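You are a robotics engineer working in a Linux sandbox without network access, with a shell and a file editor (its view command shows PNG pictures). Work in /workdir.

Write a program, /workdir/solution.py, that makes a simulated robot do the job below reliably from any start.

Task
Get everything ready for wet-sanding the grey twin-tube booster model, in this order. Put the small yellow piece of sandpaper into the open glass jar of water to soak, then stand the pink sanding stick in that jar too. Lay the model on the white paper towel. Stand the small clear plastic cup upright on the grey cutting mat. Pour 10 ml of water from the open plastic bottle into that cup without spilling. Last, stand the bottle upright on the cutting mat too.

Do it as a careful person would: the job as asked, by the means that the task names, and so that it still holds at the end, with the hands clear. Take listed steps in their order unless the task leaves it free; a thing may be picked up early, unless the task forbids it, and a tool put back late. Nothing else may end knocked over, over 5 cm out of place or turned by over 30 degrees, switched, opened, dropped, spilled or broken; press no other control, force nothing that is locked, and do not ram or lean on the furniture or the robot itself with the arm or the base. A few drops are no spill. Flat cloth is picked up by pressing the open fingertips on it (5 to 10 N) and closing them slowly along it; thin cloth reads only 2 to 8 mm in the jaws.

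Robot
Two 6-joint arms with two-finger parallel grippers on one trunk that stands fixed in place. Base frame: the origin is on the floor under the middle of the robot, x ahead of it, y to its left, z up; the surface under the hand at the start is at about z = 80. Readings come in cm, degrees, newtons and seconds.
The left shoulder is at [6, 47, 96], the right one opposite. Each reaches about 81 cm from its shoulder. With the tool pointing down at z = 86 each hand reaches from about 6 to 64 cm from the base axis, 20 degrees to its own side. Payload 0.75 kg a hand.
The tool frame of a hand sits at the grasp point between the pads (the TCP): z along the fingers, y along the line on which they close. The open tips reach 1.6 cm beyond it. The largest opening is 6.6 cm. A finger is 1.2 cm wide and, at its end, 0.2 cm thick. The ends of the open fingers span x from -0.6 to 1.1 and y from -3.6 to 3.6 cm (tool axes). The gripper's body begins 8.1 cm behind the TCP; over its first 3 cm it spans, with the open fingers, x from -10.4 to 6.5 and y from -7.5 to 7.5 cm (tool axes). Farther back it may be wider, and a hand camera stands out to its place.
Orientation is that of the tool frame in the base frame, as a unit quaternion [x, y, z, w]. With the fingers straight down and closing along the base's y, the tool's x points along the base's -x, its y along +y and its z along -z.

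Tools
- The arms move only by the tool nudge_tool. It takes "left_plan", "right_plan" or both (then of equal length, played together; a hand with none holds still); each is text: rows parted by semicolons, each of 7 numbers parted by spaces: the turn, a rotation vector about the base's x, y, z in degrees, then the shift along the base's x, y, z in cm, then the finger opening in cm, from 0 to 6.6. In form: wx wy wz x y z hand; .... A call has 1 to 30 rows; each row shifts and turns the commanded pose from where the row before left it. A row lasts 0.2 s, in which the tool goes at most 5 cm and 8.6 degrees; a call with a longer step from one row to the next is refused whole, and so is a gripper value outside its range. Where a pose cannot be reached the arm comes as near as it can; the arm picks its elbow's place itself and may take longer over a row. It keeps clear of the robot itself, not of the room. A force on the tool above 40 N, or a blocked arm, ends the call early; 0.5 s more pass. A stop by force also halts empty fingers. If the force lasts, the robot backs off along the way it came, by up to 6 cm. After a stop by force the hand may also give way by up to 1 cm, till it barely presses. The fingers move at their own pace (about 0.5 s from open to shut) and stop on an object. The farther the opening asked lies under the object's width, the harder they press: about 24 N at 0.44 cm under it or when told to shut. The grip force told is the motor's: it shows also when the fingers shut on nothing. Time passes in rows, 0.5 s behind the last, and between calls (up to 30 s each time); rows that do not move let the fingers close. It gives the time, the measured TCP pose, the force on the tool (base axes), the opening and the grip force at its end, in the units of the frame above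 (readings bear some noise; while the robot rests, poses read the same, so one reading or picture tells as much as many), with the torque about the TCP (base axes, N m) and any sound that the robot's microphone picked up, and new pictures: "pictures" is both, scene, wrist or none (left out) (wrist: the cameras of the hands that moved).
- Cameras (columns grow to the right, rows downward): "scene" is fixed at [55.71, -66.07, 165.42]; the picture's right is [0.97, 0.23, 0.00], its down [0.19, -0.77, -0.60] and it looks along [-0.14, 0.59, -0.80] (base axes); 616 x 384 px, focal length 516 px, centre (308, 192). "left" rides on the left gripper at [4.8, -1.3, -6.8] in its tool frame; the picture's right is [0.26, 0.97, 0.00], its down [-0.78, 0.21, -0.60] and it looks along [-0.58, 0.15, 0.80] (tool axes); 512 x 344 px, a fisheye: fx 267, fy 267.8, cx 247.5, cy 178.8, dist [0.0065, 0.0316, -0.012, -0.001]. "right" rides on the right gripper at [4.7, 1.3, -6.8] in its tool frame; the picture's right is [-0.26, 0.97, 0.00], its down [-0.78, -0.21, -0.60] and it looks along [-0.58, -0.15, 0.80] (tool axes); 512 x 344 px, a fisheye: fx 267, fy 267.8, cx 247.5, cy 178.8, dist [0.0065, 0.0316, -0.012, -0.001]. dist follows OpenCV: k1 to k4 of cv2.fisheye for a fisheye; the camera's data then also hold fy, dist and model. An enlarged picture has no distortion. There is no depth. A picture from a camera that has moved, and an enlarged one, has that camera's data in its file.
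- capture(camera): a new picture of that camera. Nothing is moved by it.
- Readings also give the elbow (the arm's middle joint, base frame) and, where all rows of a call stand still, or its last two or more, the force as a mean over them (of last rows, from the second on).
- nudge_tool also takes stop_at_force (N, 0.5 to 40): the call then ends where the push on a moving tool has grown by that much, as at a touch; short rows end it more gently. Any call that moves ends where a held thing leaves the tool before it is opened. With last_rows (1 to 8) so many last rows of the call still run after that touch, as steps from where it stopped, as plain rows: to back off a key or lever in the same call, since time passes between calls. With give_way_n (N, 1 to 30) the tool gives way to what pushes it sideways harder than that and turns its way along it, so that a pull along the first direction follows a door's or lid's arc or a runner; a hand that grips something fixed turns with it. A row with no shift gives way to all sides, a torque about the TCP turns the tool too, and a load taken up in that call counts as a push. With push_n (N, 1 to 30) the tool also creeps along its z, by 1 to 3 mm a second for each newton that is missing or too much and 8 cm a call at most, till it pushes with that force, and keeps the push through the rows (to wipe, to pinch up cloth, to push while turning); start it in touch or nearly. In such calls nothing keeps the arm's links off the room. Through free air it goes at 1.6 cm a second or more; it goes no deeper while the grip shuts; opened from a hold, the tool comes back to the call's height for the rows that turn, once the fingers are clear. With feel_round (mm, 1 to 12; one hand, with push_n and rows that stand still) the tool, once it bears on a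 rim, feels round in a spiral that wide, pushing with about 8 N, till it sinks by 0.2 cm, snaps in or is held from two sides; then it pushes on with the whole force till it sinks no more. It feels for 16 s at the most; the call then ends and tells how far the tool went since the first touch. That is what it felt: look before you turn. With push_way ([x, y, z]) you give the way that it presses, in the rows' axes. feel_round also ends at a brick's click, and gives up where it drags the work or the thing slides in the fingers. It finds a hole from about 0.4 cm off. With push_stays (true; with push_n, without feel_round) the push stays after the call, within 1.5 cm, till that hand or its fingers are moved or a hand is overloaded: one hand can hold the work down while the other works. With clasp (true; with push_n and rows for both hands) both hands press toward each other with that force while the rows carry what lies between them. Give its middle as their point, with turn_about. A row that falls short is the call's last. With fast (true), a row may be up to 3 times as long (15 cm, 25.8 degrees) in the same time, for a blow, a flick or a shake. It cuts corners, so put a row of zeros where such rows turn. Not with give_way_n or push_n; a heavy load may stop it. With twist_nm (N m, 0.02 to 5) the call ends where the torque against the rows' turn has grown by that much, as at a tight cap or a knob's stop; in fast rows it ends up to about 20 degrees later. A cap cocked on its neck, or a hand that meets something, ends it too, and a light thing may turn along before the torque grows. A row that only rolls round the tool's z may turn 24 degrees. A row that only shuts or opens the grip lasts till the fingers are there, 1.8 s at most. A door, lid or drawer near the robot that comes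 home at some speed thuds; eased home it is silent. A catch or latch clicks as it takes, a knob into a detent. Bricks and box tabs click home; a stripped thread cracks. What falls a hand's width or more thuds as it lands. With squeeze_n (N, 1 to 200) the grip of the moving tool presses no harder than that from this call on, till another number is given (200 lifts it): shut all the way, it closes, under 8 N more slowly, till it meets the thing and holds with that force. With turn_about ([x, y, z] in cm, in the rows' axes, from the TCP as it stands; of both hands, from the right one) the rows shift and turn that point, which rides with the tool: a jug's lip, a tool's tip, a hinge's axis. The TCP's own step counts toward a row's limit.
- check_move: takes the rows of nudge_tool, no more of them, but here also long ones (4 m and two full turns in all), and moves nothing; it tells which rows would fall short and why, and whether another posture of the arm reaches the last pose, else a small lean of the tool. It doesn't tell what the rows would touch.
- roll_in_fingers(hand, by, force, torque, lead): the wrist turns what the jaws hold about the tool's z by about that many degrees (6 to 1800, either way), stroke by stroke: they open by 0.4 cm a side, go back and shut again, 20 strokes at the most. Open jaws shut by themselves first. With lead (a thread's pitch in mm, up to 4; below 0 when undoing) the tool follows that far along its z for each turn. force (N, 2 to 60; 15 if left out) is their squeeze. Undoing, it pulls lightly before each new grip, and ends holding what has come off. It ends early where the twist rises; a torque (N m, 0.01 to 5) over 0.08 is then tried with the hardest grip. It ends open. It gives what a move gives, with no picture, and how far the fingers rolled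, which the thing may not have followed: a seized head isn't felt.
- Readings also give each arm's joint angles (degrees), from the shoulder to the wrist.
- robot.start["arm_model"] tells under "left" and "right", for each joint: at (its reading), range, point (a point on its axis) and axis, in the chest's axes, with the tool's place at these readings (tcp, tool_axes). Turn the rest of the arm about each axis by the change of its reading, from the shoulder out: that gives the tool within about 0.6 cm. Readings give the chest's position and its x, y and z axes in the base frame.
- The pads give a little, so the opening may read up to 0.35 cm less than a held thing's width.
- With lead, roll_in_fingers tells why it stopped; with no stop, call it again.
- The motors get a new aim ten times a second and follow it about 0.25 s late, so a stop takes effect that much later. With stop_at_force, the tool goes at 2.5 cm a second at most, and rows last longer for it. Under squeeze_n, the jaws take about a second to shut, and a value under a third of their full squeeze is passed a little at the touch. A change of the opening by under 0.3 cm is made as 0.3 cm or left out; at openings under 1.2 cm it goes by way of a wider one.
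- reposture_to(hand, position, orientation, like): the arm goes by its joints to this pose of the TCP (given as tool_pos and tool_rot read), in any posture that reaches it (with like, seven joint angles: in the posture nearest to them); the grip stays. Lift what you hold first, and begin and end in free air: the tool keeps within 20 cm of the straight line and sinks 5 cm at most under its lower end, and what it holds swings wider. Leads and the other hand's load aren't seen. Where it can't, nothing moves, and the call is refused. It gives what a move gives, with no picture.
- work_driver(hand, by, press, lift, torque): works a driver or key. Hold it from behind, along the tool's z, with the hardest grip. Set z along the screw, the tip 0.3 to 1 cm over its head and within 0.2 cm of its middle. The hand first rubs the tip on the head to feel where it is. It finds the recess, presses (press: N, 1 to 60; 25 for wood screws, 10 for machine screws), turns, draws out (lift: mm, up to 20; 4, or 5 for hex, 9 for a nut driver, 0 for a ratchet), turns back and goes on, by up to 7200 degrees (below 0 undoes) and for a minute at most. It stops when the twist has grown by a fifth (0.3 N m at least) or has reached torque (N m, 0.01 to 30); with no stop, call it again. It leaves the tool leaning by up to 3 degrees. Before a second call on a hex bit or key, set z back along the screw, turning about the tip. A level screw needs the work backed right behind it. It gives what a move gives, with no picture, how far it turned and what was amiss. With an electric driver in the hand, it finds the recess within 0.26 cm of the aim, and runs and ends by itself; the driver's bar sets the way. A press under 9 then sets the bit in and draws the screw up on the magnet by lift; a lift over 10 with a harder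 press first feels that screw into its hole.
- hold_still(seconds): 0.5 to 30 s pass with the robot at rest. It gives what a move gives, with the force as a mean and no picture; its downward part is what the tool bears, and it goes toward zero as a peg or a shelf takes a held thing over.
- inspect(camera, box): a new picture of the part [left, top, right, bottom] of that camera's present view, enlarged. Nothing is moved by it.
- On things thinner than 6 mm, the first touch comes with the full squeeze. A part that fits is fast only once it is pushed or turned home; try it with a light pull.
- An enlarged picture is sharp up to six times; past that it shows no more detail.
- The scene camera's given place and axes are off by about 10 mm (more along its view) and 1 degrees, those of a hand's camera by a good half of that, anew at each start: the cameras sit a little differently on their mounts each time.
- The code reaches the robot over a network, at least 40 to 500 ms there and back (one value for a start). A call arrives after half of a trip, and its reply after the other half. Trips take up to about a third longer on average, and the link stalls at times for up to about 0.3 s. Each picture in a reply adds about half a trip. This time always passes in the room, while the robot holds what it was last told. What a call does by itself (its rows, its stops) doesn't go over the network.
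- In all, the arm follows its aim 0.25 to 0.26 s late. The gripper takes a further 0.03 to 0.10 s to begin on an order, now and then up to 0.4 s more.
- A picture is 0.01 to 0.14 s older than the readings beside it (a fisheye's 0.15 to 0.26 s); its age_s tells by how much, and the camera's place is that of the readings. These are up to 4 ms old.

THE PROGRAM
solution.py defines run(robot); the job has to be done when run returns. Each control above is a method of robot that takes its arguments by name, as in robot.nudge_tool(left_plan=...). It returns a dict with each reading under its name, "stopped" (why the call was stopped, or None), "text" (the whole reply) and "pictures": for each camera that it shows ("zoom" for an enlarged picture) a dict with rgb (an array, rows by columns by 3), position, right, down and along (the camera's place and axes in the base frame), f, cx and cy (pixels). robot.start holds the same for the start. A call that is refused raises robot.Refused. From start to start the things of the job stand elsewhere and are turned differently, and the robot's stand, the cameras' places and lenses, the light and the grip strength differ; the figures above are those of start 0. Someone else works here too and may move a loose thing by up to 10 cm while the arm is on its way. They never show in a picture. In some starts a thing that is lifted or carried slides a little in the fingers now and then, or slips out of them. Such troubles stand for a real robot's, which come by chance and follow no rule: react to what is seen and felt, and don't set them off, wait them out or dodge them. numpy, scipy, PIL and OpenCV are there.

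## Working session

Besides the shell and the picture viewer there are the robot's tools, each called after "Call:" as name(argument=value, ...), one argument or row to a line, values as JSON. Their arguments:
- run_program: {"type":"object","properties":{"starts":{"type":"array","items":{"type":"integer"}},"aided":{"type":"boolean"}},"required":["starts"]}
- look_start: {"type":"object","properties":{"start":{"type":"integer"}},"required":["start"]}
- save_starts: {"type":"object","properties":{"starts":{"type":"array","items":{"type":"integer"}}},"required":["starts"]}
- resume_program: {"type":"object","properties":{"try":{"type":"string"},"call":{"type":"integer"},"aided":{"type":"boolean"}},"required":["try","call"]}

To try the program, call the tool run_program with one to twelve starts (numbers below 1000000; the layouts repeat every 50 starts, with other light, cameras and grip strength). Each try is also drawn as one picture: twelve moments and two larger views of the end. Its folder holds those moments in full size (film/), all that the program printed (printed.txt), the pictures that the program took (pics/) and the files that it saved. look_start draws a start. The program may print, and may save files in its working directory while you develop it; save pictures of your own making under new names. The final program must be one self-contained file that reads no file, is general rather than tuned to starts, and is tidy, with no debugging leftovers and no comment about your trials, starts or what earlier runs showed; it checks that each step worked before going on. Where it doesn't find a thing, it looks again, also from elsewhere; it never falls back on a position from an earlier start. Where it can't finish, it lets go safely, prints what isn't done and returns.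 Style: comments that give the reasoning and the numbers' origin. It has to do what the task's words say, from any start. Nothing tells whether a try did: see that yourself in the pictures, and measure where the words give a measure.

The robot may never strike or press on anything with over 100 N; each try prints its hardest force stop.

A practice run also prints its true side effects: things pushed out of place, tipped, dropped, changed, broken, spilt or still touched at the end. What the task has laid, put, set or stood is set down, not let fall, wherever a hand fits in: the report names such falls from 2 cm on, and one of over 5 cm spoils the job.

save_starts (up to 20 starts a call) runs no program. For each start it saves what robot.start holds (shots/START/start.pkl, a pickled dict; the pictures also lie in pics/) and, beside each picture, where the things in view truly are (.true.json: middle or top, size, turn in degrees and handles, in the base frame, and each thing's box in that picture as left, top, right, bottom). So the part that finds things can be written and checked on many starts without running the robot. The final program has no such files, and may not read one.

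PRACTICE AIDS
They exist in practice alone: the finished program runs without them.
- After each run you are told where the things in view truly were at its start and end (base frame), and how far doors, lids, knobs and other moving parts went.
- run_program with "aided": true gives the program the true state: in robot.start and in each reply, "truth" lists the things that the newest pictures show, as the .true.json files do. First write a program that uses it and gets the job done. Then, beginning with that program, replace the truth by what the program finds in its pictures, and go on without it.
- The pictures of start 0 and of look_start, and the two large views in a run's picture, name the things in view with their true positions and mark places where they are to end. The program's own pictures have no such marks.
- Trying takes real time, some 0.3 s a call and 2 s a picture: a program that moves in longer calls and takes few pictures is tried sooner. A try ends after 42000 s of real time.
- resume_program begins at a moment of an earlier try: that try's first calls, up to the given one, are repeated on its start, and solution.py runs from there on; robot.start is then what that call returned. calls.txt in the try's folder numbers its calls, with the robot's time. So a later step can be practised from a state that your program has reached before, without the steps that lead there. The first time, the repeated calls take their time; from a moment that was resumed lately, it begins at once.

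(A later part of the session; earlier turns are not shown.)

Call:
run_program(
  starts=[210,250,253,257,265,266,268,270,273,275,277,283],
  aided=true,
)

```text
start 210: the program ran to its end; ended at 531 s after 359 calls; force stops 0; side effects: none; picture: runs/047_start210/film.png
truly, at the start (base frame, cm): curled sandpaper middle [33.5, -16.5, 80.2], its own corners [[33.5, -13.6, 80.0], [30.8, -17.6, 80.0], [33.6, -19.4, 80.0], [36.2, -15.4, 80.0]], 100% lying open; rinse jar middle [32.3, -8.5, 83.7], turned 51.0 degrees; fine sanding stick middle [26.0, 5.7, 80.4], turned -94.0 degrees; twin booster model middle [60.3, -10.4, 81.8], turned -126.0 degrees; paper towel middle [41.0, -37.0, 80.0], its own corners [[32.4, -23.6, 80.3], [34.1, -51.4, 80.1], [49.6, -50.5, 80.0], [47.9, -22.6, 80.3]], 100% lying open; water cup middle [39.6, 1.7, 81.9], turned 14.0 degrees; cutting mat top [67.5, -9.0, 80.2], turned -90.0 degrees; water bottle middle [41.2, 22.2, 88.1], turned -13.0 degrees; unpainted model wing middle [55.0, 22.5, 80.2], turned -95.0 degrees; stirring stick middle [51.5, 32.0, 80.1], turned -87.0 degrees; black clamp handle middle [62.5, 15.5, 80.7], turned to -0.0 degrees (shut 0.0, open 40.0); cutting mat middle [67.2, -14.9, 80.1], turned -90.0 degrees
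truly, at the end (base frame, cm): curled sandpaper middle [32.4, -8.7, 81.5], its own corners [[30.5, -10.5, 82.6], [34.9, -9.0, 81.7], [34.3, -7.6, 80.4], [29.9, -8.5, 80.4]], 61% lying open; rinse jar middle [32.3, -8.5, 83.7], turned 51.0 degrees; fine sanding stick middle [32.2, -10.0, 87.1], turned 85.0 degrees; twin booster model middle [41.1, -36.7, 81.7], turned -86.0 degrees; paper towel middle [41.0, -37.0, 80.0], its own corners [[32.4, -23.6, 80.4], [34.1, -51.4, 80.1], [49.6, -50.5, 80.0], [47.9, -22.6, 80.3]], 100% lying open; water cup middle [55.6, 3.1, 82.1], turned 4.0 degrees; cutting mat top [67.5, -9.0, 80.2], turned -90.0 degrees; water bottle middle [63.9, 2.9, 88.3], turned 51.0 degrees
truly, parts that move: black clamp handle turns from 0 (shut) to 40 (open) degrees: -0 at the start, -0 to -0 on the way, -0 at the end; shaker switch turns from -13 (shut) to 13 (open) degrees: -13 at the start, -13 to -13 on the way, -13 at the end; booth fan switch turns from -13 (shut) to 13 (open) degrees: -13 at the start, -13 to -13 on the way, -13 at the end; shaker jar holder turns from -50 (shut) to 50 (open) degrees: 0 at the start, 0 to 0 on the way, 0 at the end
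calibrated on 5 + 6 pictures, to 0.31 px
done: sandpaper into the jar
done: sanding stick into the jar
done: model onto the towel
done: cup onto the mat
poured 9.3 ml
done: 10 ml into the cup, bottle onto the mat

start 250: the program ran to its end; ended at 574 s after 374 calls; force stops 0; side effects: none; picture: runs/047_start250/film.png
truly, at the start (base frame, cm): curled sandpaper middle [33.5, -16.5, 80.2], its own corners [[33.5, -13.6, 80.0], [30.8, -17.6, 80.0], [33.6, -19.4, 80.0], [36.2, -15.4, 80.0]], 100% lying open; rinse jar middle [34.8, -9.7, 83.7], turned -178.0 degrees; fine sanding stick middle [31.9, 6.3, 80.4], turned -98.0 degrees; twin booster model middle [60.3, -10.3, 81.8], turned -126.0 degrees; paper towel middle [41.0, -37.0, 80.0], its own corners [[32.4, -23.5, 80.3], [34.1, -51.4, 80.1], [49.6, -50.5, 80.0], [47.9, -22.6, 80.3]], 100% lying open; water cup middle [45.5, 7.7, 81.9], turned 168.0 degrees; cutting mat top [67.5, -9.0, 80.2], turned -90.0 degrees; water bottle middle [43.5, -3.9, 88.1], turned 44.0 degrees; unpainted model wing middle [55.0, 22.5, 80.2], turned -95.0 degrees; stirring stick middle [51.5, 32.0, 80.1], turned -87.0 degrees; black clamp handle middle [62.5, 15.5, 80.7], turned to -0.0 degrees (shut 0.0, open 40.0); cutting mat middle [67.2, -14.9, 80.1], turned -90.0 degrees; spring clamp middle [63.7, 16.7, 80.6], turned -52.0 degrees
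truly, at the end (base frame, cm): rinse jar middle [34.8, -9.8, 83.7], turned -178.0 degrees; fine sanding stick middle [33.5, -8.6, 87.6], turned -40.0 degrees; twin booster model middle [41.4, -36.4, 81.7], turned -86.0 degrees; paper towel middle [41.2, -37.0, 80.0], its own corners [[32.5, -23.6, 80.4], [34.5, -51.5, 80.1], [50.0, -50.4, 80.0], [48.0, -22.5, 80.3]], 100% lying open; water cup middle [55.7, 3.0, 82.1], turned -149.0 degrees; cutting mat top [67.5, -9.0, 80.2], turned -90.0 degrees; water bottle middle [63.6, 2.8, 88.3], turned 67.0 degrees
truly, parts that move: black clamp handle turns from 0 (shut) to 40 (open) degrees: -0 at the start, -0 to -0 on the way, -0 at the end; shaker jar holder turns from -50 (shut) to 50 (open) degrees: 0 at the start, 0 to 0 on the way, 0 at the end; shaker switch turns from -13 (shut) to 13 (open) degrees: -13 at the start, -13 to -13 on the way, -13 at the end
calibrated on 6 + 6 pictures, to 0.27 px
done: sandpaper into the jar
done: sanding stick into the jar
done: model onto the towel
done: cup onto the mat
poured 9.8 ml
done: 10 ml into the cup, bottle onto the mat

start 253: the program ran to its end; ended at 692 s after 413 calls; force stops 0; side effects: none; picture: runs/047_start253/film.png
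truly, at the start (base frame, cm): curled sandpaper middle [33.5, -16.5, 80.2], its own corners [[33.5, -13.6, 80.0], [30.8, -17.6, 80.0], [33.6, -19.4, 80.0], [36.2, -15.4, 80.0]], 100% lying open; rinse jar middle [41.7, -13.8, 83.7], turned -61.0 degrees; fine sanding stick middle [29.0, 6.8, 80.4], turned -133.0 degrees; twin booster model middle [60.3, -10.4, 81.8], turned -126.0 degrees; paper towel middle [41.0, -37.0, 80.0], its own corners [[32.4, -23.6, 80.3], [34.1, -51.4, 80.1], [49.6, -50.5, 80.0], [47.9, -22.6, 80.3]], 100% lying open; water cup middle [45.5, -2.8, 81.9], turned 175.0 degrees; cutting mat top [67.5, -9.0, 80.2], turned -90.0 degrees; water bottle middle [38.4, 22.2, 88.1], turned 86.0 degrees; unpainted model wing middle [55.0, 22.5, 80.2], turned -95.0 degrees; stirring stick middle [51.5, 32.0, 80.1], turned -87.0 degrees; cutting mat middle [67.2, -14.9, 80.1], turned -90.0 degrees; black clamp handle middle [62.5, 15.5, 80.7], turned to -0.0 degrees (shut 0.0, open 40.0)
truly, at the end (base frame, cm): curled sandpaper middle [41.8, -14.1, 81.4], its own corners [[40.3, -16.2, 82.5], [44.2, -13.8, 81.4], [43.5, -12.6, 80.4], [39.3, -14.4, 80.5]], 61% lying open; rinse jar middle [41.6, -13.9, 83.7], turned -61.0 degrees; fine sanding stick middle [42.6, -15.2, 87.3], turned -53.0 degrees; twin booster model middle [40.7, -36.3, 81.7], turned -85.0 degrees; paper towel middle [41.0, -37.0, 80.0], its own corners [[32.4, -23.6, 80.4], [34.1, -51.5, 80.1], [49.6, -50.5, 80.0], [47.9, -22.6, 80.3]], 100% lying open; water cup middle [55.5, 2.9, 82.1], turned -167.0 degrees; cutting mat top [67.5, -9.0, 80.2], turned -90.0 degrees; water bottle middle [63.9, 2.6, 88.3], turned 149.0 degrees
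truly, parts that move: black clamp handle turns from 0 (shut) to 40 (open) degrees: -0 at the start, -0 to -0 on the way, -0 at the end; shaker jar holder turns from -50 (shut) to 50 (open) degrees: 0 at the start, 0 to 0 on the way, 0 at the end; shaker switch turns from -13 (shut) to 13 (open) degrees: -13 at the start, -13 to -13 on the way, -13 at the end
calibrated on 5 + 6 pictures, to 0.26 px
done: sandpaper into the jar
done: sanding stick into the jar
trying again, as the right arm was stopped: stopped in row 5 (right hand): the held thing left the tool; the commanded pose is now the measured one
the model is 1.7 cm from where it was taken to be
done: model onto the towel
done: cup onto the mat
poured 10.0 ml
done: 10 ml into the cup, bottle onto the mat

start 257: the program ran to its end; ended at 732 s after 417 calls; force stops 0; side effects: something was spilt; picture: runs/047_start257/film.png
truly, at the start (base frame, cm): curled sandpaper middle [33.5, -21.5, 80.2], its own corners [[33.5, -18.6, 80.0], [30.8, -22.6, 80.0], [33.6, -24.4, 80.0], [36.2, -20.4, 80.0]], 100% lying open; rinse jar middle [35.3, -14.4, 83.7], turned -7.0 degrees; fine sanding stick middle [24.5, 1.5, 80.4], turned -127.0 degrees; twin booster model middle [60.3, -15.4, 81.8], turned -126.0 degrees; paper towel middle [41.0, -42.0, 80.0], its own corners [[32.4, -28.6, 80.3], [34.1, -56.4, 80.1], [49.6, -55.5, 80.0], [47.9, -27.6, 80.3]], 100% lying open; water cup middle [33.7, 5.4, 81.9], turned -24.0 degrees; cutting mat top [67.5, -14.0, 80.2], turned -90.0 degrees; water bottle middle [42.5, 3.9, 88.1], turned -51.0 degrees; unpainted model wing middle [55.0, 17.5, 80.2], turned -95.0 degrees; stirring stick middle [51.5, 27.0, 80.1], turned -87.0 degrees
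truly, at the end (base frame, cm): rinse jar middle [35.3, -14.4, 83.7], turned -7.0 degrees; fine sanding stick middle [36.8, -16.0, 88.0], turned 133.0 degrees; twin booster model middle [41.0, -41.7, 81.7], turned -86.0 degrees; paper towel middle [41.0, -42.0, 80.0], its own corners [[32.4, -28.6, 80.4], [34.1, -56.4, 80.1], [49.6, -55.5, 80.0], [47.9, -27.6, 80.3]], 100% lying open; water cup middle [55.4, -6.9, 82.1], turned -35.0 degrees; cutting mat top [67.5, -14.0, 80.2], turned -90.0 degrees; water bottle middle [59.0, -14.8, 88.3], turned -92.0 degrees; paint shaker plug middle [35.0, 60.3, 88.0], turned 0.0 degrees
truly, parts that move: black clamp handle turns from 0 (shut) to 40 (open) degrees: -0 at the start, -0 to -0 on the way, -0 at the end; shaker switch turns from -13 (shut) to 13 (open) degrees: -13 at the start, -13 to -13 on the way, -13 at the end; booth fan switch turns from -13 (shut) to 13 (open) degrees: -13 at the start, -13 to -13 on the way, -13 at the end
calibrated on 5 + 6 pictures, to 0.25 px
done: sandpaper into the jar
done: sanding stick into the jar
done: model onto the towel
done: cup onto the mat
the bottle has moved in the fingers
trying again, as the bottle has slid too far down in the fingers
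poured 10.6 ml
the bottle has moved in the fingers
done: 10 ml into the cup, bottle onto the mat

start 265: the program ran to its end; ended at 487 s after 352 calls; force stops 0; side effects: none; picture: runs/047_start265/film.png
truly, at the start (base frame, cm): curled sandpaper middle [33.5, -16.5, 80.2], its own corners [[33.5, -13.6, 80.0], [30.8, -17.6, 80.0], [33.6, -19.4, 80.0], [36.2, -15.4, 80.0]], 100% lying open; rinse jar middle [41.2, -13.3, 83.7], turned 100.0 degrees; fine sanding stick middle [25.1, -16.3, 80.4], turned 59.0 degrees; twin booster model middle [60.3, -10.4, 81.8], turned -126.0 degrees; paper towel middle [41.0, -37.0, 80.0], its own corners [[32.4, -23.6, 80.3], [34.1, -51.4, 80.1], [49.6, -50.5, 80.0], [47.9, -22.6, 80.3]], 100% lying open; water cup middle [41.3, 1.2, 81.9], turned 68.0 degrees; cutting mat top [67.5, -9.0, 80.2], turned -90.0 degrees; water bottle middle [27.1, 5.9, 88.1], turned 81.0 degrees; display base middle [58.0, -47.5, 81.0], turned -90.0 degrees; cutting mat middle [67.2, -14.9, 80.1], turned -90.0 degrees; wide brush middle [59.3, -56.7, 80.4], turned 1.0 degrees; unpainted model wing middle [55.0, 22.5, 80.2], turned -95.0 degrees; round brush middle [60.1, -59.4, 80.4], turned 4.0 degrees; black clamp handle middle [62.5, 15.5, 80.7], turned to -0.0 degrees (shut 0.0, open 40.0); stirring stick middle [51.5, 32.0, 80.1], turned -87.0 degrees; fine brush middle [60.9, -62.7, 80.4], turned 7.0 degrees
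truly, at the end (base frame, cm): curled sandpaper middle [41.2, -12.8, 81.0], its own corners [[38.7, -12.4, 82.2], [43.4, -12.0, 81.8], [43.5, -12.9, 80.4], [39.3, -14.6, 80.4]], 64% lying open; rinse jar middle [41.2, -13.3, 83.7], turned 100.0 degrees; fine sanding stick middle [39.9, -12.4, 87.3], turned 144.0 degrees; twin booster model middle [41.3, -36.7, 81.7], turned -86.0 degrees; paper towel middle [41.1, -37.0, 80.0], its own corners [[32.5, -23.6, 80.4], [34.2, -51.4, 80.1], [49.7, -50.5, 80.0], [47.9, -22.6, 80.3]], 100% lying open; water cup middle [54.1, 3.1, 82.1], turned 129.0 degrees; cutting mat top [67.5, -9.0, 80.2], turned -90.0 degrees; water bottle middle [62.1, 3.0, 88.3], turned 171.0 degrees
truly, parts that move: black clamp handle turns from 0 (shut) to 40 (open) degrees: -0 at the start, -0 to -0 on the way, -0 at the end; shaker switch turns from -13 (shut) to 13 (open) degrees: -13 at the start, -13 to -13 on the way, -13 at the end; booth fan switch turns from -13 (shut) to 13 (open) degrees: -13 at the start, -13 to -13 on the way, -13 at the end
calibrated on 6 + 6 pictures, to 0.31 px
done: sandpaper into the jar
done: sanding stick into the jar
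done: model onto the towel
done: cup onto the mat
poured 10.1 ml
done: 10 ml into the cup, bottle onto the mat

start 266: the program ran to its end; ended at 559 s after 367 calls; force stops 0; side effects: none; picture: runs/047_start266/film.png
truly, at the start (base frame, cm): curled sandpaper middle [33.5, -16.5, 80.2], its own corners [[33.5, -13.6, 80.0], [30.8, -17.6, 80.0], [33.6, -19.4, 80.0], [36.2, -15.4, 80.0]], 100% lying open; rinse jar middle [42.1, -7.0, 83.7], turned -31.0 degrees; fine sanding stick middle [25.0, -6.5, 80.4], turned 140.0 degrees; twin booster model middle [60.3, -10.3, 81.8], turned -126.0 degrees; paper towel middle [41.0, -37.0, 80.0], its own corners [[32.4, -23.5, 80.3], [34.1, -51.4, 80.1], [49.6, -50.5, 80.0], [47.9, -22.6, 80.3]], 100% lying open; water cup middle [46.9, 12.3, 81.9], turned 171.0 degrees; cutting mat top [67.5, -9.0, 80.2], turned -90.0 degrees; water bottle middle [38.9, 17.7, 88.1], turned 63.0 degrees; unpainted model wing middle [55.0, 22.5, 80.2], turned -95.0 degrees; stirring stick middle [51.5, 32.0, 80.1], turned -87.0 degrees; black clamp handle middle [62.5, 15.5, 80.7], turned to -0.0 degrees (shut 0.0, open 40.0); spring clamp middle [63.7, 16.7, 80.6], turned -52.0 degrees; coarse sanding stick middle [57.5, 37.0, 80.4], turned -93.0 degrees
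truly, at the end (base frame, cm): curled sandpaper middle [42.2, -7.0, 80.8], its own corners [[39.6, -7.8, 80.5], [44.1, -8.5, 80.5], [44.6, -6.6, 80.5], [40.4, -5.0, 80.5]], 77% lying open; rinse jar middle [42.1, -6.9, 83.7], turned -31.0 degrees; fine sanding stick middle [42.7, -5.3, 87.4], turned -110.0 degrees; twin booster model middle [41.3, -36.5, 81.7], turned -84.0 degrees; paper towel middle [41.1, -37.0, 80.0], its own corners [[32.4, -23.7, 80.4], [34.4, -51.5, 80.1], [49.9, -50.4, 80.0], [47.7, -22.5, 80.3]], 100% lying open; water cup middle [55.4, 2.8, 82.1], turned -140.0 degrees; cutting mat top [67.5, -9.0, 80.2], turned -90.0 degrees; water bottle middle [63.6, 2.9, 88.3], turned 125.0 degrees
truly, parts that move: black clamp handle turns from 0 (shut) to 40 (open) degrees: -0 at the start, -0 to -0 on the way, -0 at the end; shaker switch turns from -13 (shut) to 13 (open) degrees: -13 at the start, -13 to -13 on the way, -13 at the end; shaker jar holder turns from -50 (shut) to 50 (open) degrees: 0 at the start, 0 to 0 on the way, 0 at the end
calibrated on 6 + 6 pictures, to 0.37 px
done: sandpaper into the jar
done: sanding stick into the jar
done: model onto the towel
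done: cup onto the mat
poured 10.3 ml
done: 10 ml into the cup, bottle onto the mat

start 268: the program ran to its end; ended at 487 s after 356 calls; force stops 0; side effects: none; picture: runs/047_start268/film.png
truly, at the start (base frame, cm): curled sandpaper middle [33.5, -16.5, 80.2], its own corners [[33.5, -13.6, 80.0], [30.8, -17.6, 80.0], [33.6, -19.4, 80.0], [36.2, -15.4, 80.0]], 100% lying open; rinse jar middle [45.5, -9.1, 83.7], turned 118.0 degrees; fine sanding stick middle [28.0, -7.5, 80.4], turned -163.0 degrees; twin booster model middle [60.3, -10.3, 81.8], turned -126.0 degrees; paper towel middle [41.0, -37.0, 80.0], its own corners [[32.4, -23.5, 80.3], [34.1, -51.4, 80.1], [49.6, -50.5, 80.0], [47.9, -22.6, 80.3]], 100% lying open; water cup middle [39.7, 1.9, 81.9], turned -34.0 degrees; cutting mat top [67.5, -9.0, 80.2], turned -90.0 degrees; water bottle middle [37.7, 15.7, 88.1], turned -9.0 degrees; unpainted model wing middle [55.0, 22.5, 80.2], turned -95.0 degrees; black clamp handle middle [62.5, 15.5, 80.7], turned to -0.0 degrees (shut 0.0, open 40.0); cutting mat middle [67.2, -14.9, 80.1], turned -90.0 degrees; stirring stick middle [51.5, 32.0, 80.1], turned -87.0 degrees
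truly, at the end (base frame, cm): curled sandpaper middle [45.6, -9.1, 80.8], its own corners [[43.1, -10.2, 80.5], [47.8, -10.3, 80.4], [48.0, -8.4, 80.5], [43.7, -7.2, 80.5]], 82% lying open; rinse jar middle [45.5, -9.1, 83.7], turned 118.0 degrees; fine sanding stick middle [45.2, -7.9, 87.1], turned 108.0 degrees; twin booster model middle [40.9, -37.0, 81.7], turned -90.0 degrees; paper towel middle [40.7, -37.0, 80.0], its own corners [[32.4, -23.4, 80.4], [33.6, -51.3, 80.1], [49.1, -50.7, 80.0], [47.8, -22.7, 80.3]], 100% lying open; water cup middle [54.1, 2.7, 82.1], turned -76.0 degrees; cutting mat top [67.5, -9.0, 80.2], turned -90.0 degrees; water bottle middle [61.6, 3.3, 88.3], turned 36.0 degrees
truly, parts that move: black clamp handle turns from 0 (shut) to 40 (open) degrees: -0 at the start, -0 to -0 on the way, -0 at the end; shaker switch turns from -13 (shut) to 13 (open) degrees: -13 at the start, -13 to -13 on the way, -13 at the end; shaker jar holder turns from -50 (shut) to 50 (open) degrees: 0 at the start, 0 to 0 on the way, 0 at the end
calibrated on 6 + 6 pictures, to 0.30 px
done: sandpaper into the jar
done: sanding stick into the jar
done: model onto the towel
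done: cup onto the mat
poured 9.7 ml
done: 10 ml into the cup, bottle onto the mat

start 270: the program ran to its end; ended at 561 s after 377 calls; force stops 0; side effects: none; picture: runs/047_start270/film.png
truly, at the start (base frame, cm): curled sandpaper middle [33.5, -16.5, 80.2], its own corners [[33.5, -13.6, 80.0], [30.8, -17.6, 80.0], [33.6, -19.4, 80.0], [36.2, -15.4, 80.0]], 100% lying open; rinse jar middle [30.4, -7.3, 83.7], turned 83.0 degrees; fine sanding stick middle [26.6, 5.9, 80.4], turned -143.0 degrees; twin booster model middle [60.3, -10.3, 81.8], turned -126.0 degrees; paper towel middle [41.0, -37.0, 80.0], its own corners [[32.4, -23.5, 80.3], [34.1, -51.4, 80.1], [49.6, -50.5, 80.0], [47.9, -22.6, 80.3]], 100% lying open; water cup middle [39.8, -2.8, 81.9], turned -10.0 degrees; cutting mat top [67.5, -9.0, 80.2], turned -90.0 degrees; water bottle middle [30.3, 18.9, 88.1], turned -1.0 degrees; unpainted model wing middle [55.0, 22.5, 80.2], turned -95.0 degrees; stirring stick middle [51.5, 32.0, 80.1], turned -87.0 degrees; black clamp handle middle [62.5, 15.5, 80.7], turned to -0.0 degrees (shut 0.0, open 40.0); cutting mat middle [67.2, -14.9, 80.1], turned -90.0 degrees; spring clamp middle [63.7, 16.7, 80.6], turned -52.0 degrees
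truly, at the end (base frame, cm): curled sandpaper middle [30.3, -7.3, 81.0], its own corners [[28.0, -6.2, 82.0], [32.7, -6.8, 81.8], [32.6, -8.1, 80.5], [28.1, -8.7, 80.4]], 66% lying open; rinse jar middle [30.4, -7.3, 83.7], turned 83.0 degrees; fine sanding stick middle [30.2, -8.8, 87.0], turned -100.0 degrees; twin booster model middle [41.1, -36.8, 81.7], turned -86.0 degrees; paper towel middle [41.0, -37.0, 80.0], its own corners [[32.4, -23.6, 80.4], [34.1, -51.4, 80.1], [49.6, -50.5, 80.0], [47.9, -22.6, 80.3]], 100% lying open; water cup middle [55.6, 2.9, 82.1], turned 39.0 degrees; cutting mat top [67.5, -9.0, 80.2], turned -90.0 degrees; water bottle middle [63.7, 2.8, 88.3], turned 53.0 degrees
truly, parts that move: black clamp handle turns from 0 (shut) to 40 (open) degrees: -0 at the start, -0 to -0 on the way, -0 at the end; shaker switch turns from -13 (shut) to 13 (open) degrees: -13 at the start, -13 to -13 on the way, -13 at the end; booth fan switch turns from -13 (shut) to 13 (open) degrees: -13 at the start, -13 to -13 on the way, -13 at the end; shaker jar holder turns from -50 (shut) to 50 (open) degrees: 0 at the start, 0 to 0 on the way, 0 at the end
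calibrated on 6 + 6 pictures, to 0.33 px
done: sandpaper into the jar
done: sanding stick into the jar
done: model onto the towel
done: cup onto the mat
poured 10.3 ml
done: 10 ml into the cup, bottle onto the mat

start 273: the program ran to its end; ended at 81 s after 30 calls; force stops 0; side effects: none; picture: runs/047_start273/film.png
truly, at the start (base frame, cm): curled sandpaper middle [33.5, -21.5, 80.2], its own corners [[33.5, -18.6, 80.0], [30.8, -22.6, 80.0], [33.6, -24.4, 80.0], [36.2, -20.4, 80.0]], 100% lying open; rinse jar middle [35.3, -10.3, 83.7], turned 89.0 degrees; fine sanding stick middle [27.3, -7.2, 80.4], turned -77.0 degrees; twin booster model middle [60.3, -15.4, 81.8], turned -126.0 degrees; paper towel middle [41.0, -42.0, 80.0], its own corners [[32.4, -28.6, 80.3], [34.1, -56.4, 80.1], [49.6, -55.5, 80.0], [47.9, -27.6, 80.3]], 100% lying open; water cup middle [38.5, -2.6, 81.9], turned 78.0 degrees; cutting mat top [67.5, -14.0, 80.2], turned -90.0 degrees; water bottle middle [27.2, 10.4, 88.1], turned 91.0 degrees; unpainted model wing middle [55.0, 17.5, 80.2], turned -95.0 degrees; stirring stick middle [51.5, 27.0, 80.1], turned -87.0 degrees; black clamp handle middle [62.5, 10.5, 80.7], turned to -0.0 degrees (shut 0.0, open 40.0); spring clamp middle [63.7, 11.7, 80.6], turned -52.0 degrees
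truly, at the end (base frame, cm): curled sandpaper middle [33.5, -21.5, 80.2], its own corners [[33.5, -18.6, 80.0], [30.8, -22.6, 80.0], [33.6, -24.4, 80.0], [36.2, -20.4, 80.0]], 100% lying open; rinse jar middle [35.3, -10.3, 83.7], turned 89.0 degrees; fine sanding stick middle [27.3, -7.2, 80.4], turned -77.0 degrees; twin booster model middle [60.3, -15.4, 81.8], turned -126.0 degrees; paper towel middle [41.0, -42.0, 80.0], its own corners [[32.4, -28.6, 80.3], [34.1, -56.4, 80.1], [49.6, -55.5, 80.0], [47.9, -27.6, 80.3]], 100% lying open; water cup middle [38.5, -2.6, 81.9], turned 78.0 degrees; cutting mat top [67.5, -14.0, 80.2], turned -90.0 degrees; water bottle middle [27.2, 10.4, 88.1], turned 91.0 degrees; paint shaker plug middle [35.0, 60.3, 88.0], turned 0.0 degrees
truly, parts that move: black clamp handle turns from 0 (shut) to 40 (open) degrees: -0 at the start, -0 to -0 on the way, -0 at the end; shaker jar holder turns from -50 (shut) to 50 (open) degrees: 0 at the start, 0 to 0 on the way, 0 at the end; shaker switch turns from -13 (shut) to 13 (open) degrees: -13 at the start, -13 to -13 on the way, -13 at the end
calibrated on 2 + 6 pictures, to 0.29 px
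giving up, as the pictures of the mat were not good enough to calibrate the arms
not done: sandpaper into the jar; sanding stick into the jar; model onto the towel; cup onto the mat; 10 ml into the cup, bottle onto the mat

start 275: the program ran to its end; ended at 605 s after 409 calls; force stops 0; side effects: none; picture: runs/047_start275/film.png
truly, at the start (base frame, cm): curled sandpaper middle [33.5, -11.5, 80.2], its own corners [[33.5, -8.6, 80.0], [30.8, -12.6, 80.0], [33.6, -14.4, 80.0], [36.2, -10.4, 80.0]], 100% lying open; rinse jar middle [43.7, -6.6, 83.7], turned 66.0 degrees; fine sanding stick middle [27.5, 7.3, 80.4], turned 146.0 degrees; twin booster model middle [60.3, -5.3, 81.8], turned -126.0 degrees; paper towel middle [41.0, -32.0, 80.0], its own corners [[32.4, -18.5, 80.3], [34.1, -46.4, 80.1], [49.6, -45.5, 80.0], [47.9, -17.6, 80.3]], 100% lying open; water cup middle [40.8, 3.7, 81.9], turned -106.0 degrees; cutting mat top [67.5, -4.0, 80.2], turned -90.0 degrees; water bottle middle [43.5, 26.5, 88.1], turned 98.0 degrees; unpainted model wing middle [55.0, 27.5, 80.2], turned -95.0 degrees; stirring stick middle [51.5, 37.0, 80.1], turned -87.0 degrees; black clamp handle middle [62.5, 20.5, 80.7], turned to -0.0 degrees (shut 0.0, open 40.0); spring clamp middle [63.7, 21.7, 80.6], turned -52.0 degrees; cutting mat middle [67.2, -9.9, 80.1], turned -90.0 degrees; coarse sanding stick middle [57.5, 42.0, 80.4], turned -93.0 degrees
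truly, at the end (base frame, cm): curled sandpaper middle [43.8, -6.5, 80.8], its own corners [[41.5, -8.0, 80.4], [46.1, -7.4, 80.7], [46.0, -5.4, 80.8], [41.6, -4.9, 80.4]], 79% lying open; rinse jar middle [43.7, -6.6, 83.7], turned 66.0 degrees; fine sanding stick middle [44.6, -8.2, 87.6], turned 118.0 degrees; twin booster model middle [41.1, -31.9, 81.7], turned -87.0 degrees; paper towel middle [41.0, -32.0, 80.0], its own corners [[32.5, -18.5, 80.4], [34.1, -46.4, 80.1], [49.6, -45.5, 80.0], [47.9, -17.6, 80.3]], 100% lying open; water cup middle [55.4, 7.8, 82.1], turned -145.0 degrees; cutting mat top [67.5, -4.0, 80.2], turned -90.0 degrees; water bottle middle [63.6, 7.9, 88.3], turned 134.0 degrees
truly, parts that move: black clamp handle turns from 0 (shut) to 40 (open) degrees: -0 at the start, -0 to -0 on the way, -0 at the end; shaker switch turns from -13 (shut) to 13 (open) degrees: -13 at the start, -13 to -13 on the way, -13 at the end; shaker jar holder turns from -50 (shut) to 50 (open) degrees: 0 at the start, 0 to 0 on the way, 0 at the end
calibrated on 6 + 6 pictures, to 0.28 px
done: sandpaper into the jar
the sanding stick has moved in the fingers
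done: sanding stick into the jar
done: model onto the towel
done: cup onto the mat
poured 9.5 ml
done: 10 ml into the cup, bottle onto the mat

start 277: the program ran to its end; ended at 565 s after 385 calls; force stops 0; side effects: none; picture: runs/047_start277/film.png
truly, at the start (base frame, cm): curled sandpaper middle [33.5, -16.5, 80.2], its own corners [[33.5, -13.6, 80.0], [30.8, -17.6, 80.0], [33.6, -19.4, 80.0], [36.2, -15.4, 80.0]], 100% lying open; rinse jar middle [45.6, -5.7, 83.7], turned 94.0 degrees; fine sanding stick middle [24.9, 11.4, 80.4], turned 82.0 degrees; twin booster model middle [60.3, -10.4, 81.8], turned -126.0 degrees; paper towel middle [41.0, -37.0, 80.0], its own corners [[32.4, -23.6, 80.3], [34.1, -51.4, 80.1], [49.6, -50.5, 80.0], [47.9, -22.6, 80.3]], 100% lying open; water cup middle [31.8, -6.1, 81.9], turned 84.0 degrees; cutting mat top [67.5, -9.0, 80.2], turned -90.0 degrees; water bottle middle [38.5, 3.2, 88.1], turned -128.0 degrees; unpainted model wing middle [55.0, 22.5, 80.2], turned -95.0 degrees; black clamp handle middle [62.5, 15.5, 80.7], turned to -0.0 degrees (shut 0.0, open 40.0); stirring stick middle [51.5, 32.0, 80.1], turned -87.0 degrees
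truly, at the end (base frame, cm): curled sandpaper middle [45.6, -5.4, 80.8], its own corners [[45.7, -8.2, 80.4], [47.6, -3.9, 80.6], [45.9, -3.1, 81.0], [43.1, -6.4, 80.4]], 80% lying open; rinse jar middle [45.6, -5.7, 83.7], turned 94.0 degrees; fine sanding stick middle [45.5, -3.7, 87.7], turned -83.0 degrees; twin booster model middle [41.4, -36.9, 81.7], turned -85.0 degrees; paper towel middle [41.0, -37.0, 80.0], its own corners [[32.4, -23.6, 80.4], [34.2, -51.5, 80.1], [49.6, -50.5, 80.0], [47.9, -22.6, 80.3]], 100% lying open; water cup middle [55.9, -8.3, 82.1], turned 47.0 degrees; cutting mat top [67.5, -9.0, 80.2], turned -90.0 degrees; water bottle middle [63.7, -12.7, 88.3], turned -127.0 degrees
truly, parts that move: black clamp handle turns from 0 (shut) to 40 (open) degrees: -0 at the start, -0 to -0 on the way, -0 at the end; shaker jar holder turns from -50 (shut) to 50 (open) degrees: 0 at the start, 0 to 0 on the way, 0 at the end; shaker switch turns from -13 (shut) to 13 (open) degrees: -13 at the start, -13 to -13 on the way, -13 at the end
calibrated on 6 + 6 pictures, to 0.26 px
done: sandpaper into the jar
done: sanding stick into the jar
done: model onto the towel
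done: cup onto the mat
poured 10.8 ml
done: 10 ml into the cup, bottle onto the mat

start 283: the program ran to its end; ended at 618 s after 399 calls; force stops 0; side effects: none; picture: runs/047_start283/film.png
truly, at the start (base frame, cm): curled sandpaper middle [33.5, -16.5, 80.2], its own corners [[33.5, -13.6, 80.0], [30.8, -17.6, 80.0], [33.6, -19.4, 80.0], [36.2, -15.4, 80.0]], 100% lying open; rinse jar middle [28.2, -6.2, 83.7], turned -73.0 degrees; fine sanding stick middle [27.5, 1.3, 80.4], turned -12.0 degrees; twin booster model middle [60.3, -10.3, 81.8], turned -126.0 degrees; paper towel middle [41.0, -37.0, 80.0], its own corners [[32.4, -23.5, 80.3], [34.1, -51.4, 80.1], [49.6, -50.5, 80.0], [47.9, -22.6, 80.3]], 100% lying open; water cup middle [44.2, -0.9, 81.9], turned -45.0 degrees; cutting mat top [67.5, -9.0, 80.2], turned -90.0 degrees; water bottle middle [38.6, 24.1, 88.1], turned 28.0 degrees; unpainted model wing middle [55.0, 22.5, 80.2], turned -95.0 degrees; stirring stick middle [51.5, 32.0, 80.1], turned -87.0 degrees; cutting mat middle [67.2, -14.9, 80.1], turned -90.0 degrees; black clamp handle middle [62.5, 15.5, 80.7], turned to -0.0 degrees (shut 0.0, open 40.0)
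truly, at the end (base frame, cm): curled sandpaper middle [28.4, -6.0, 80.8], its own corners [[26.5, -8.0, 80.5], [30.9, -6.3, 80.5], [30.4, -4.6, 80.7], [25.9, -5.1, 80.4]], 77% lying open; rinse jar middle [28.3, -6.2, 83.7], turned -73.0 degrees; fine sanding stick middle [27.9, -8.5, 88.2], turned 80.0 degrees; twin booster model middle [41.1, -36.8, 81.7], turned -85.0 degrees; paper towel middle [41.0, -37.0, 80.0], its own corners [[32.4, -23.6, 80.3], [34.2, -51.5, 80.1], [49.6, -50.5, 80.0], [47.8, -22.6, 80.3]], 100% lying open; water cup middle [53.9, 2.9, 82.1], turned -12.0 degrees; cutting mat top [67.5, -9.0, 80.2], turned -90.0 degrees; water bottle middle [62.0, 2.9, 88.3], turned 96.0 degrees
truly, parts that move: black clamp handle turns from 0 (shut) to 40 (open) degrees: -0 at the start, -0 to -0 on the way, -0 at the end; shaker jar holder turns from -50 (shut) to 50 (open) degrees: 0 at the start, 0 to 0 on the way, 0 at the end; shaker switch turns from -13 (shut) to 13 (open) degrees: -13 at the start, -13 to -13 on the way, -13 at the end
calibrated on 6 + 6 pictures, to 0.30 px
done: sandpaper into the jar
the sanding stick has moved in the fingers
done: sanding stick into the jar
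done: model onto the towel
done: cup onto the mat
poured 10.0 ml
done: 10 ml into the cup, bottle onto the mat
```

```bash
cd /workdir/dev; cp final_solution.py ../solution.py; cat ../runs/047_start273/log.txt | cut -c1-200; ls ../runs/047_start273/pics | head -80; cat ../src/b_mat.py
```

```text
1 2.0 real 4 +2.9 reposture_to    
2 5.6 real 9 +4.7 nudge_tool  left rows 14 pos [17.96, 32.98, 115.94] F [3.5, -5.9, 12.1] w 6.59  
3 6.6 real 10 +1.8 reposture_to    
4 10.2 real 15 +4.1 nudge_tool  right rows 14 pos [17.97, -32.99, 116.0] F [2.0, 5.0, 11.3] w 6.59  
5 14.2 real 20 +5.4 nudge_tool  left rows 16 pos [45.25, 19.27, 105.01] F [-16.6, 9.2, -7.1] w 6.59  
6 15.2 real 23 +3.2 nudge_tool  left rows 1 pos [45.32, 19.25, 105.01] F [-14.1, 7.4, -4.9] w 6.59  
7 18.7 real 28 +4.3 nudge_tool  left rows 9 pos [35.58, -2.97, 104.77] F [-14.9, 18.4, -6.9] w 6.59  
8 19.7 real 31 +2.6 nudge_tool  left rows 1 pos [35.59, -3.01, 104.8] F [-13.4, 17.2, -5.3] w 6.59  
9 22.0 real 34 +2.7 nudge_tool  left rows 6 pos [35.46, -2.93, 105.05] F [13.3, -21.0, 5.6] w 6.59  
10 22.9 real 36 +2.4 nudge_tool  left rows 1 pos [35.46, -2.92, 105.05] F [13.1, -19.8, 5.2] w 6.59  
11 29.0 real 44 +7.4 nudge_tool  left rows 24 pos [25.32, 14.26, 104.91] F [5.5, -14.3, 2.1] w 6.59  
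12 30.0 real 47 +2.8 nudge_tool  left rows 1 pos [25.31, 14.3, 104.91] F [4.9, -14.1, 1.8] w 6.59  
13 34.1 real 52 +5.0 nudge_tool  left rows 12 pos [45.2, 4.42, 104.88] F [-13.1, 20.1, -8.6] w 6.59  
14 35.1 real 56 +3.2 nudge_tool  left rows 1 pos [45.25, 4.39, 104.84] F [-12.8, 18.9, -7.6] w 6.59  
15 40.2 real 64 +6.0 nudge_tool  left rows 16 pos [53.42, 13.36, 104.83] F [-1.9, 0.3, 2.8] w 6.59  
16 41.2 real 68 +3.7 nudge_tool  left rows 1 pos [53.43, 13.34, 104.83] F [-2.1, 0.9, 2.0] w 6.59  
17 46.5 real 77 +7.0 nudge_tool  left rows 16 pos [18.07, 33.05, 115.85] F [5.5, -6.0, 10.1] w 6.59  
18 51.3 real 83 +6.2 nudge_tool  right rows 20 pos [53.28, -38.22, 104.97] F [-18.8, -1.2, -7.2] w 6.59  
19 52.3 real 86 +2.9 nudge_tool  right rows 1 pos [53.36, -38.26, 105.01] F [-15.0, -0.6, -3.0] w 6.59  
20 55.2 real 90 +3.9 nudge_tool  right rows 9 pos [53.78, -14.13, 104.85] F [-19.6, -9.1, -5.4] w 6.59  
21 56.2 real 93 +2.5 nudge_tool  right rows 1 pos [53.77, -14.05, 104.84] F [-19.9, -10.5, -5.8] w 6.59  
22 58.5 real 96 +2.5 nudge_tool  right rows 6 pos [53.65, -13.99, 105.04] F [19.8, 12.8, 5.0] w 6.59  
23 59.5 real 99 +2.9 nudge_tool  right rows 1 pos [53.64, -14.01, 105.04] F [18.8, 11.9, 4.6] w 6.59  
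24 65.4 real 107 +7.7 nudge_tool  right rows 24 pos [37.18, -25.52, 104.92] F [9.9, 11.9, 2.9] w 6.59  
25 66.4 real 110 +2.7 nudge_tool  right rows 1 pos [37.16, -25.54, 104.9] F [10.4, 10.7, 2.9] w 6.59  
26 69.9 real 115 +4.7 nudge_tool  right rows 12 pos [59.67, -24.84, 104.79] F [-20.3, -12.3, -8.4] w 6.59  
27 70.9 real 117 +2.1 nudge_tool  right rows 1 pos [59.72, -24.84, 104.76] F [-19.4, -12.1, -8.2] w 6.59  
28 75.2 real 123 +5.3 nudge_tool  right rows 16 pos [63.05, -36.52, 104.96] F [26.4, 0.7, 5.7] w 6.59  
29 76.2 real 124 +1.9 nudge_tool  right rows 1 pos [63.04, -36.51, 104.98] F [25.2, 1.0, 4.8] w 6.59  
30 80.7 real 131 +5.6 nudge_tool  right rows 17 pos [18.17, -33.06, 116.03] F [6.7, 2.8, 9.7] w 6.59  
  >> calibrated on 2 + 6 pictures, to 0.29 px
  >> giving up, as the pictures of the mat were not good enough to calibrate the arms
not done: sandpaper into the jar; sanding stick into the jar; model onto the towel; cup onto the mat; 10 ml into the cup, bottle onto the mat
000_left.json
000_left.png
000_right.json
000_right.png
000_scene.json
000_scene.png
008_left.json
008_left.png
010_left.json
010_left.png
013_left.json
013_left.png
016_left.json
016_left.png
019_left.json
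019_left.png
022_left.json
022_left.png
026_right.json
026_right.png
029_right.json
029_right.png
032_right.json
032_right.png
035_right.json
035_right.png
037_right.json
037_right.png
040_right.json
040_right.png
# ---------------------------------------------------------------- the mat as a ruler

INCH = 2.54
MAT_HALF = np.array([16.55, 24.2])  # the "18 x 12" mat with its margins, measured
FINGER_GREY = 45                    # the robot is darker than this, the mat is lighter


def mat_marks():
    """Points on the mat's print, their normals (toward the lighter side) and which are thin lines.

    The print is an inch grid with concentric squares of 2, 4, 6 and 8 inches in the middle.
    """
    marks = []
    for normal in (X, -X, Y, -Y):
        along = np.cross(UP, normal)
        for half, sign in ((1, 1), (2, -1), (3, 1), (4, -1)):
            marks += [((normal * half + along * t) * INCH, normal * sign, 0)
                      for t in np.arange(0.25 - half, half, 0.5)]
        reach, length = abs(normal[:2] @ MAT_HALF), abs(along[:2] @ MAT_HALF) - 1.6
        marks += [(normal * reach + along * t, normal, 0) for t in np.arange(-length, length, 1.5)]
    for normal, along, lines, length in ((X, Y, 5, 8), (Y, X, 8, 5)):
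        marks += [((normal * i + along * t) * INCH, normal, 1) for i in range(-lines, lines + 1)
                  for t in np.arange(0.25 - length, length, 0.5) if max(abs(i), abs(t)) > 4.1]
    points, normals, thin = map(np.array, zip(*marks))
    return points, normals, thin.astype(bool)


MAT_POINTS, MAT_NORMALS, MAT_THIN = mat_marks()


def mat_is_light(points):
    """Where the squares' print, or the bench round the mat, is light."""
    ring = np.abs(points[..., :2]).max(-1) / INCH
    return ((ring < 4) & (ring % 2 > 1)) | (np.abs(points[..., :2]) > MAT_HALF).any(-1)


def match_mat(view, guess, reach, yaws):
    """The mat's rough pose in this view, by matching its light and dark areas."""
    cell = 0.5
    pattern = mat_is_light(plane_grid(18, 26, cell)).astype(np.float32)
    pattern -= blur(pattern, 6)
    grid, grey, found = plane_grid(18 + reach, 26 + reach, cell), view.grey, []
    for yaw in yaws:
        frame = guess @ flat_pose(0, 0, 0, yaw)
        top = view.sample(grey, grid @ frame.R.T + frame.p)
        seen = (top > FINGER_GREY + 10).astype(np.float32)
        top = (top - blur(top * seen, 6) / (blur(seen, 6) + 1e-3)) * seen
        score = cv2.matchTemplate(top, pattern, cv2.TM_CCORR)
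        i, j = np.unravel_index(score.argmax(), score.shape)
        found.append((score.max(), frame @ flat_pose(i * cell - reach, j * cell - reach, 0)))
    return max(found, key=lambda item: item[0])[1]


@dataclass
class MatSight:
    """Marks of the mat found in one picture."""
    view: View          # posed in the mat's frame
    points: np.ndarray
    pixels: np.ndarray
    across: np.ndarray
    share: float        # of the marks with an edge nearby, how many fit

    def misfit(self, camera):
        """Pixel distances from the marks, were the camera at this pose in the mat's frame."""
        return ((replace(self.view, pose=camera).pixel(self.points) - self.pixels) * self.across).sum(1)

    @property
    def good(self):
        return len(self.points) > 130 and self.share > 0.8


def sight_mat(view, mat, reaches=(1.5, 1.2, 1.0, 0.6, 0.4, 0.25, 0.2)):
    """Fit the camera's pose to the print, searching less and less far (cm) round each mark."""
    view, grey = replace(view, pose=mat.inverse() @ view.pose), view.grey
    for reach in reaches:
        pixels, across, scale = crossings(view, MAT_POINTS, MAT_NORMALS, np.cross(MAT_NORMALS, UP))
        # The grid lines repeat each inch, so they only count once the search is shorter than half that.
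        used = view.inside(pixels) & (~MAT_THIN | ((reach < 1.1) & (scale > 3)))
        span = np.maximum(reach * scale[used], 2.5)[:, None]
        offsets = np.linspace(-1, 1, 41) * span
        far_in, near_in, on, near_out, far_out = (
            profiles(grey, pixels[used], across[used], offsets + k) for k in (-2.2, -1.2, 0, 1.2, 2.2))
        line = (2 * on - far_in - far_out) * (np.abs(far_in - far_out) < 25)
        step = (near_out - near_in) * (np.minimum(near_in, far_in) > FINGER_GREY - 10)
        index, height = peak(np.where(MAT_THIN[used, None], line, step))
        found = pixels[used] + across[used] * (index[:, None] / 20 - 1) * span
        clear = height > 12
        sight = MatSight(view, MAT_POINTS[used][clear], found[clear], across[used][clear], 0.0)
        if clear.sum() < 30:
            return sight
        fit = least_squares(lambda x: sight.misfit(view.pose @ small_pose(x)), np.zeros(6), loss="cauchy",
                            f_scale=max(0.4, 0.15 * np.median(span)), max_nfev=15)
        view = replace(view, pose=view.pose @ small_pose(fit.x))
    fits = np.abs(fit.fun) < 0.7
    return MatSight(view, sight.points[fits], sight.pixels[fits], sight.across[fits], fits.mean())


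def seek_mat(view, mat):
    """As sight_mat, for a camera whose pose may be off by several centimetres and degrees."""
    level = unit(np.cross(mat.p - view.pose.p, UP))
    for nod in (0, -3, 3, -6, 6):
        nodded = replace(view, pose=Pose(view.pose.p, turn(nod * level) @ view.pose.R))
        sight = sight_mat(nodded, match_mat(nodded, mat, 10, range(-9, 10, 3)))
        if sight.good:
            break
    return sight


def find_mat(views):
    """The mat's pose, from whichever picture shows it best."""
    found = []
    for view in views:
        # Searched: any turn, within 30 cm of the middle of the arms' reach ahead.
        rough = match_mat(view, flat_pose(55, 0, MAT_TOP), 30, np.arange(-90, 90, 5))
        sight = sight_mat(view, rough)
        if sight.good:
            found.append((len(sight.points), rough))
    if not found:
        raise Trouble("the cutting mat is not to be seen")
    return max(found, key=lambda item: item[0])[1]
```

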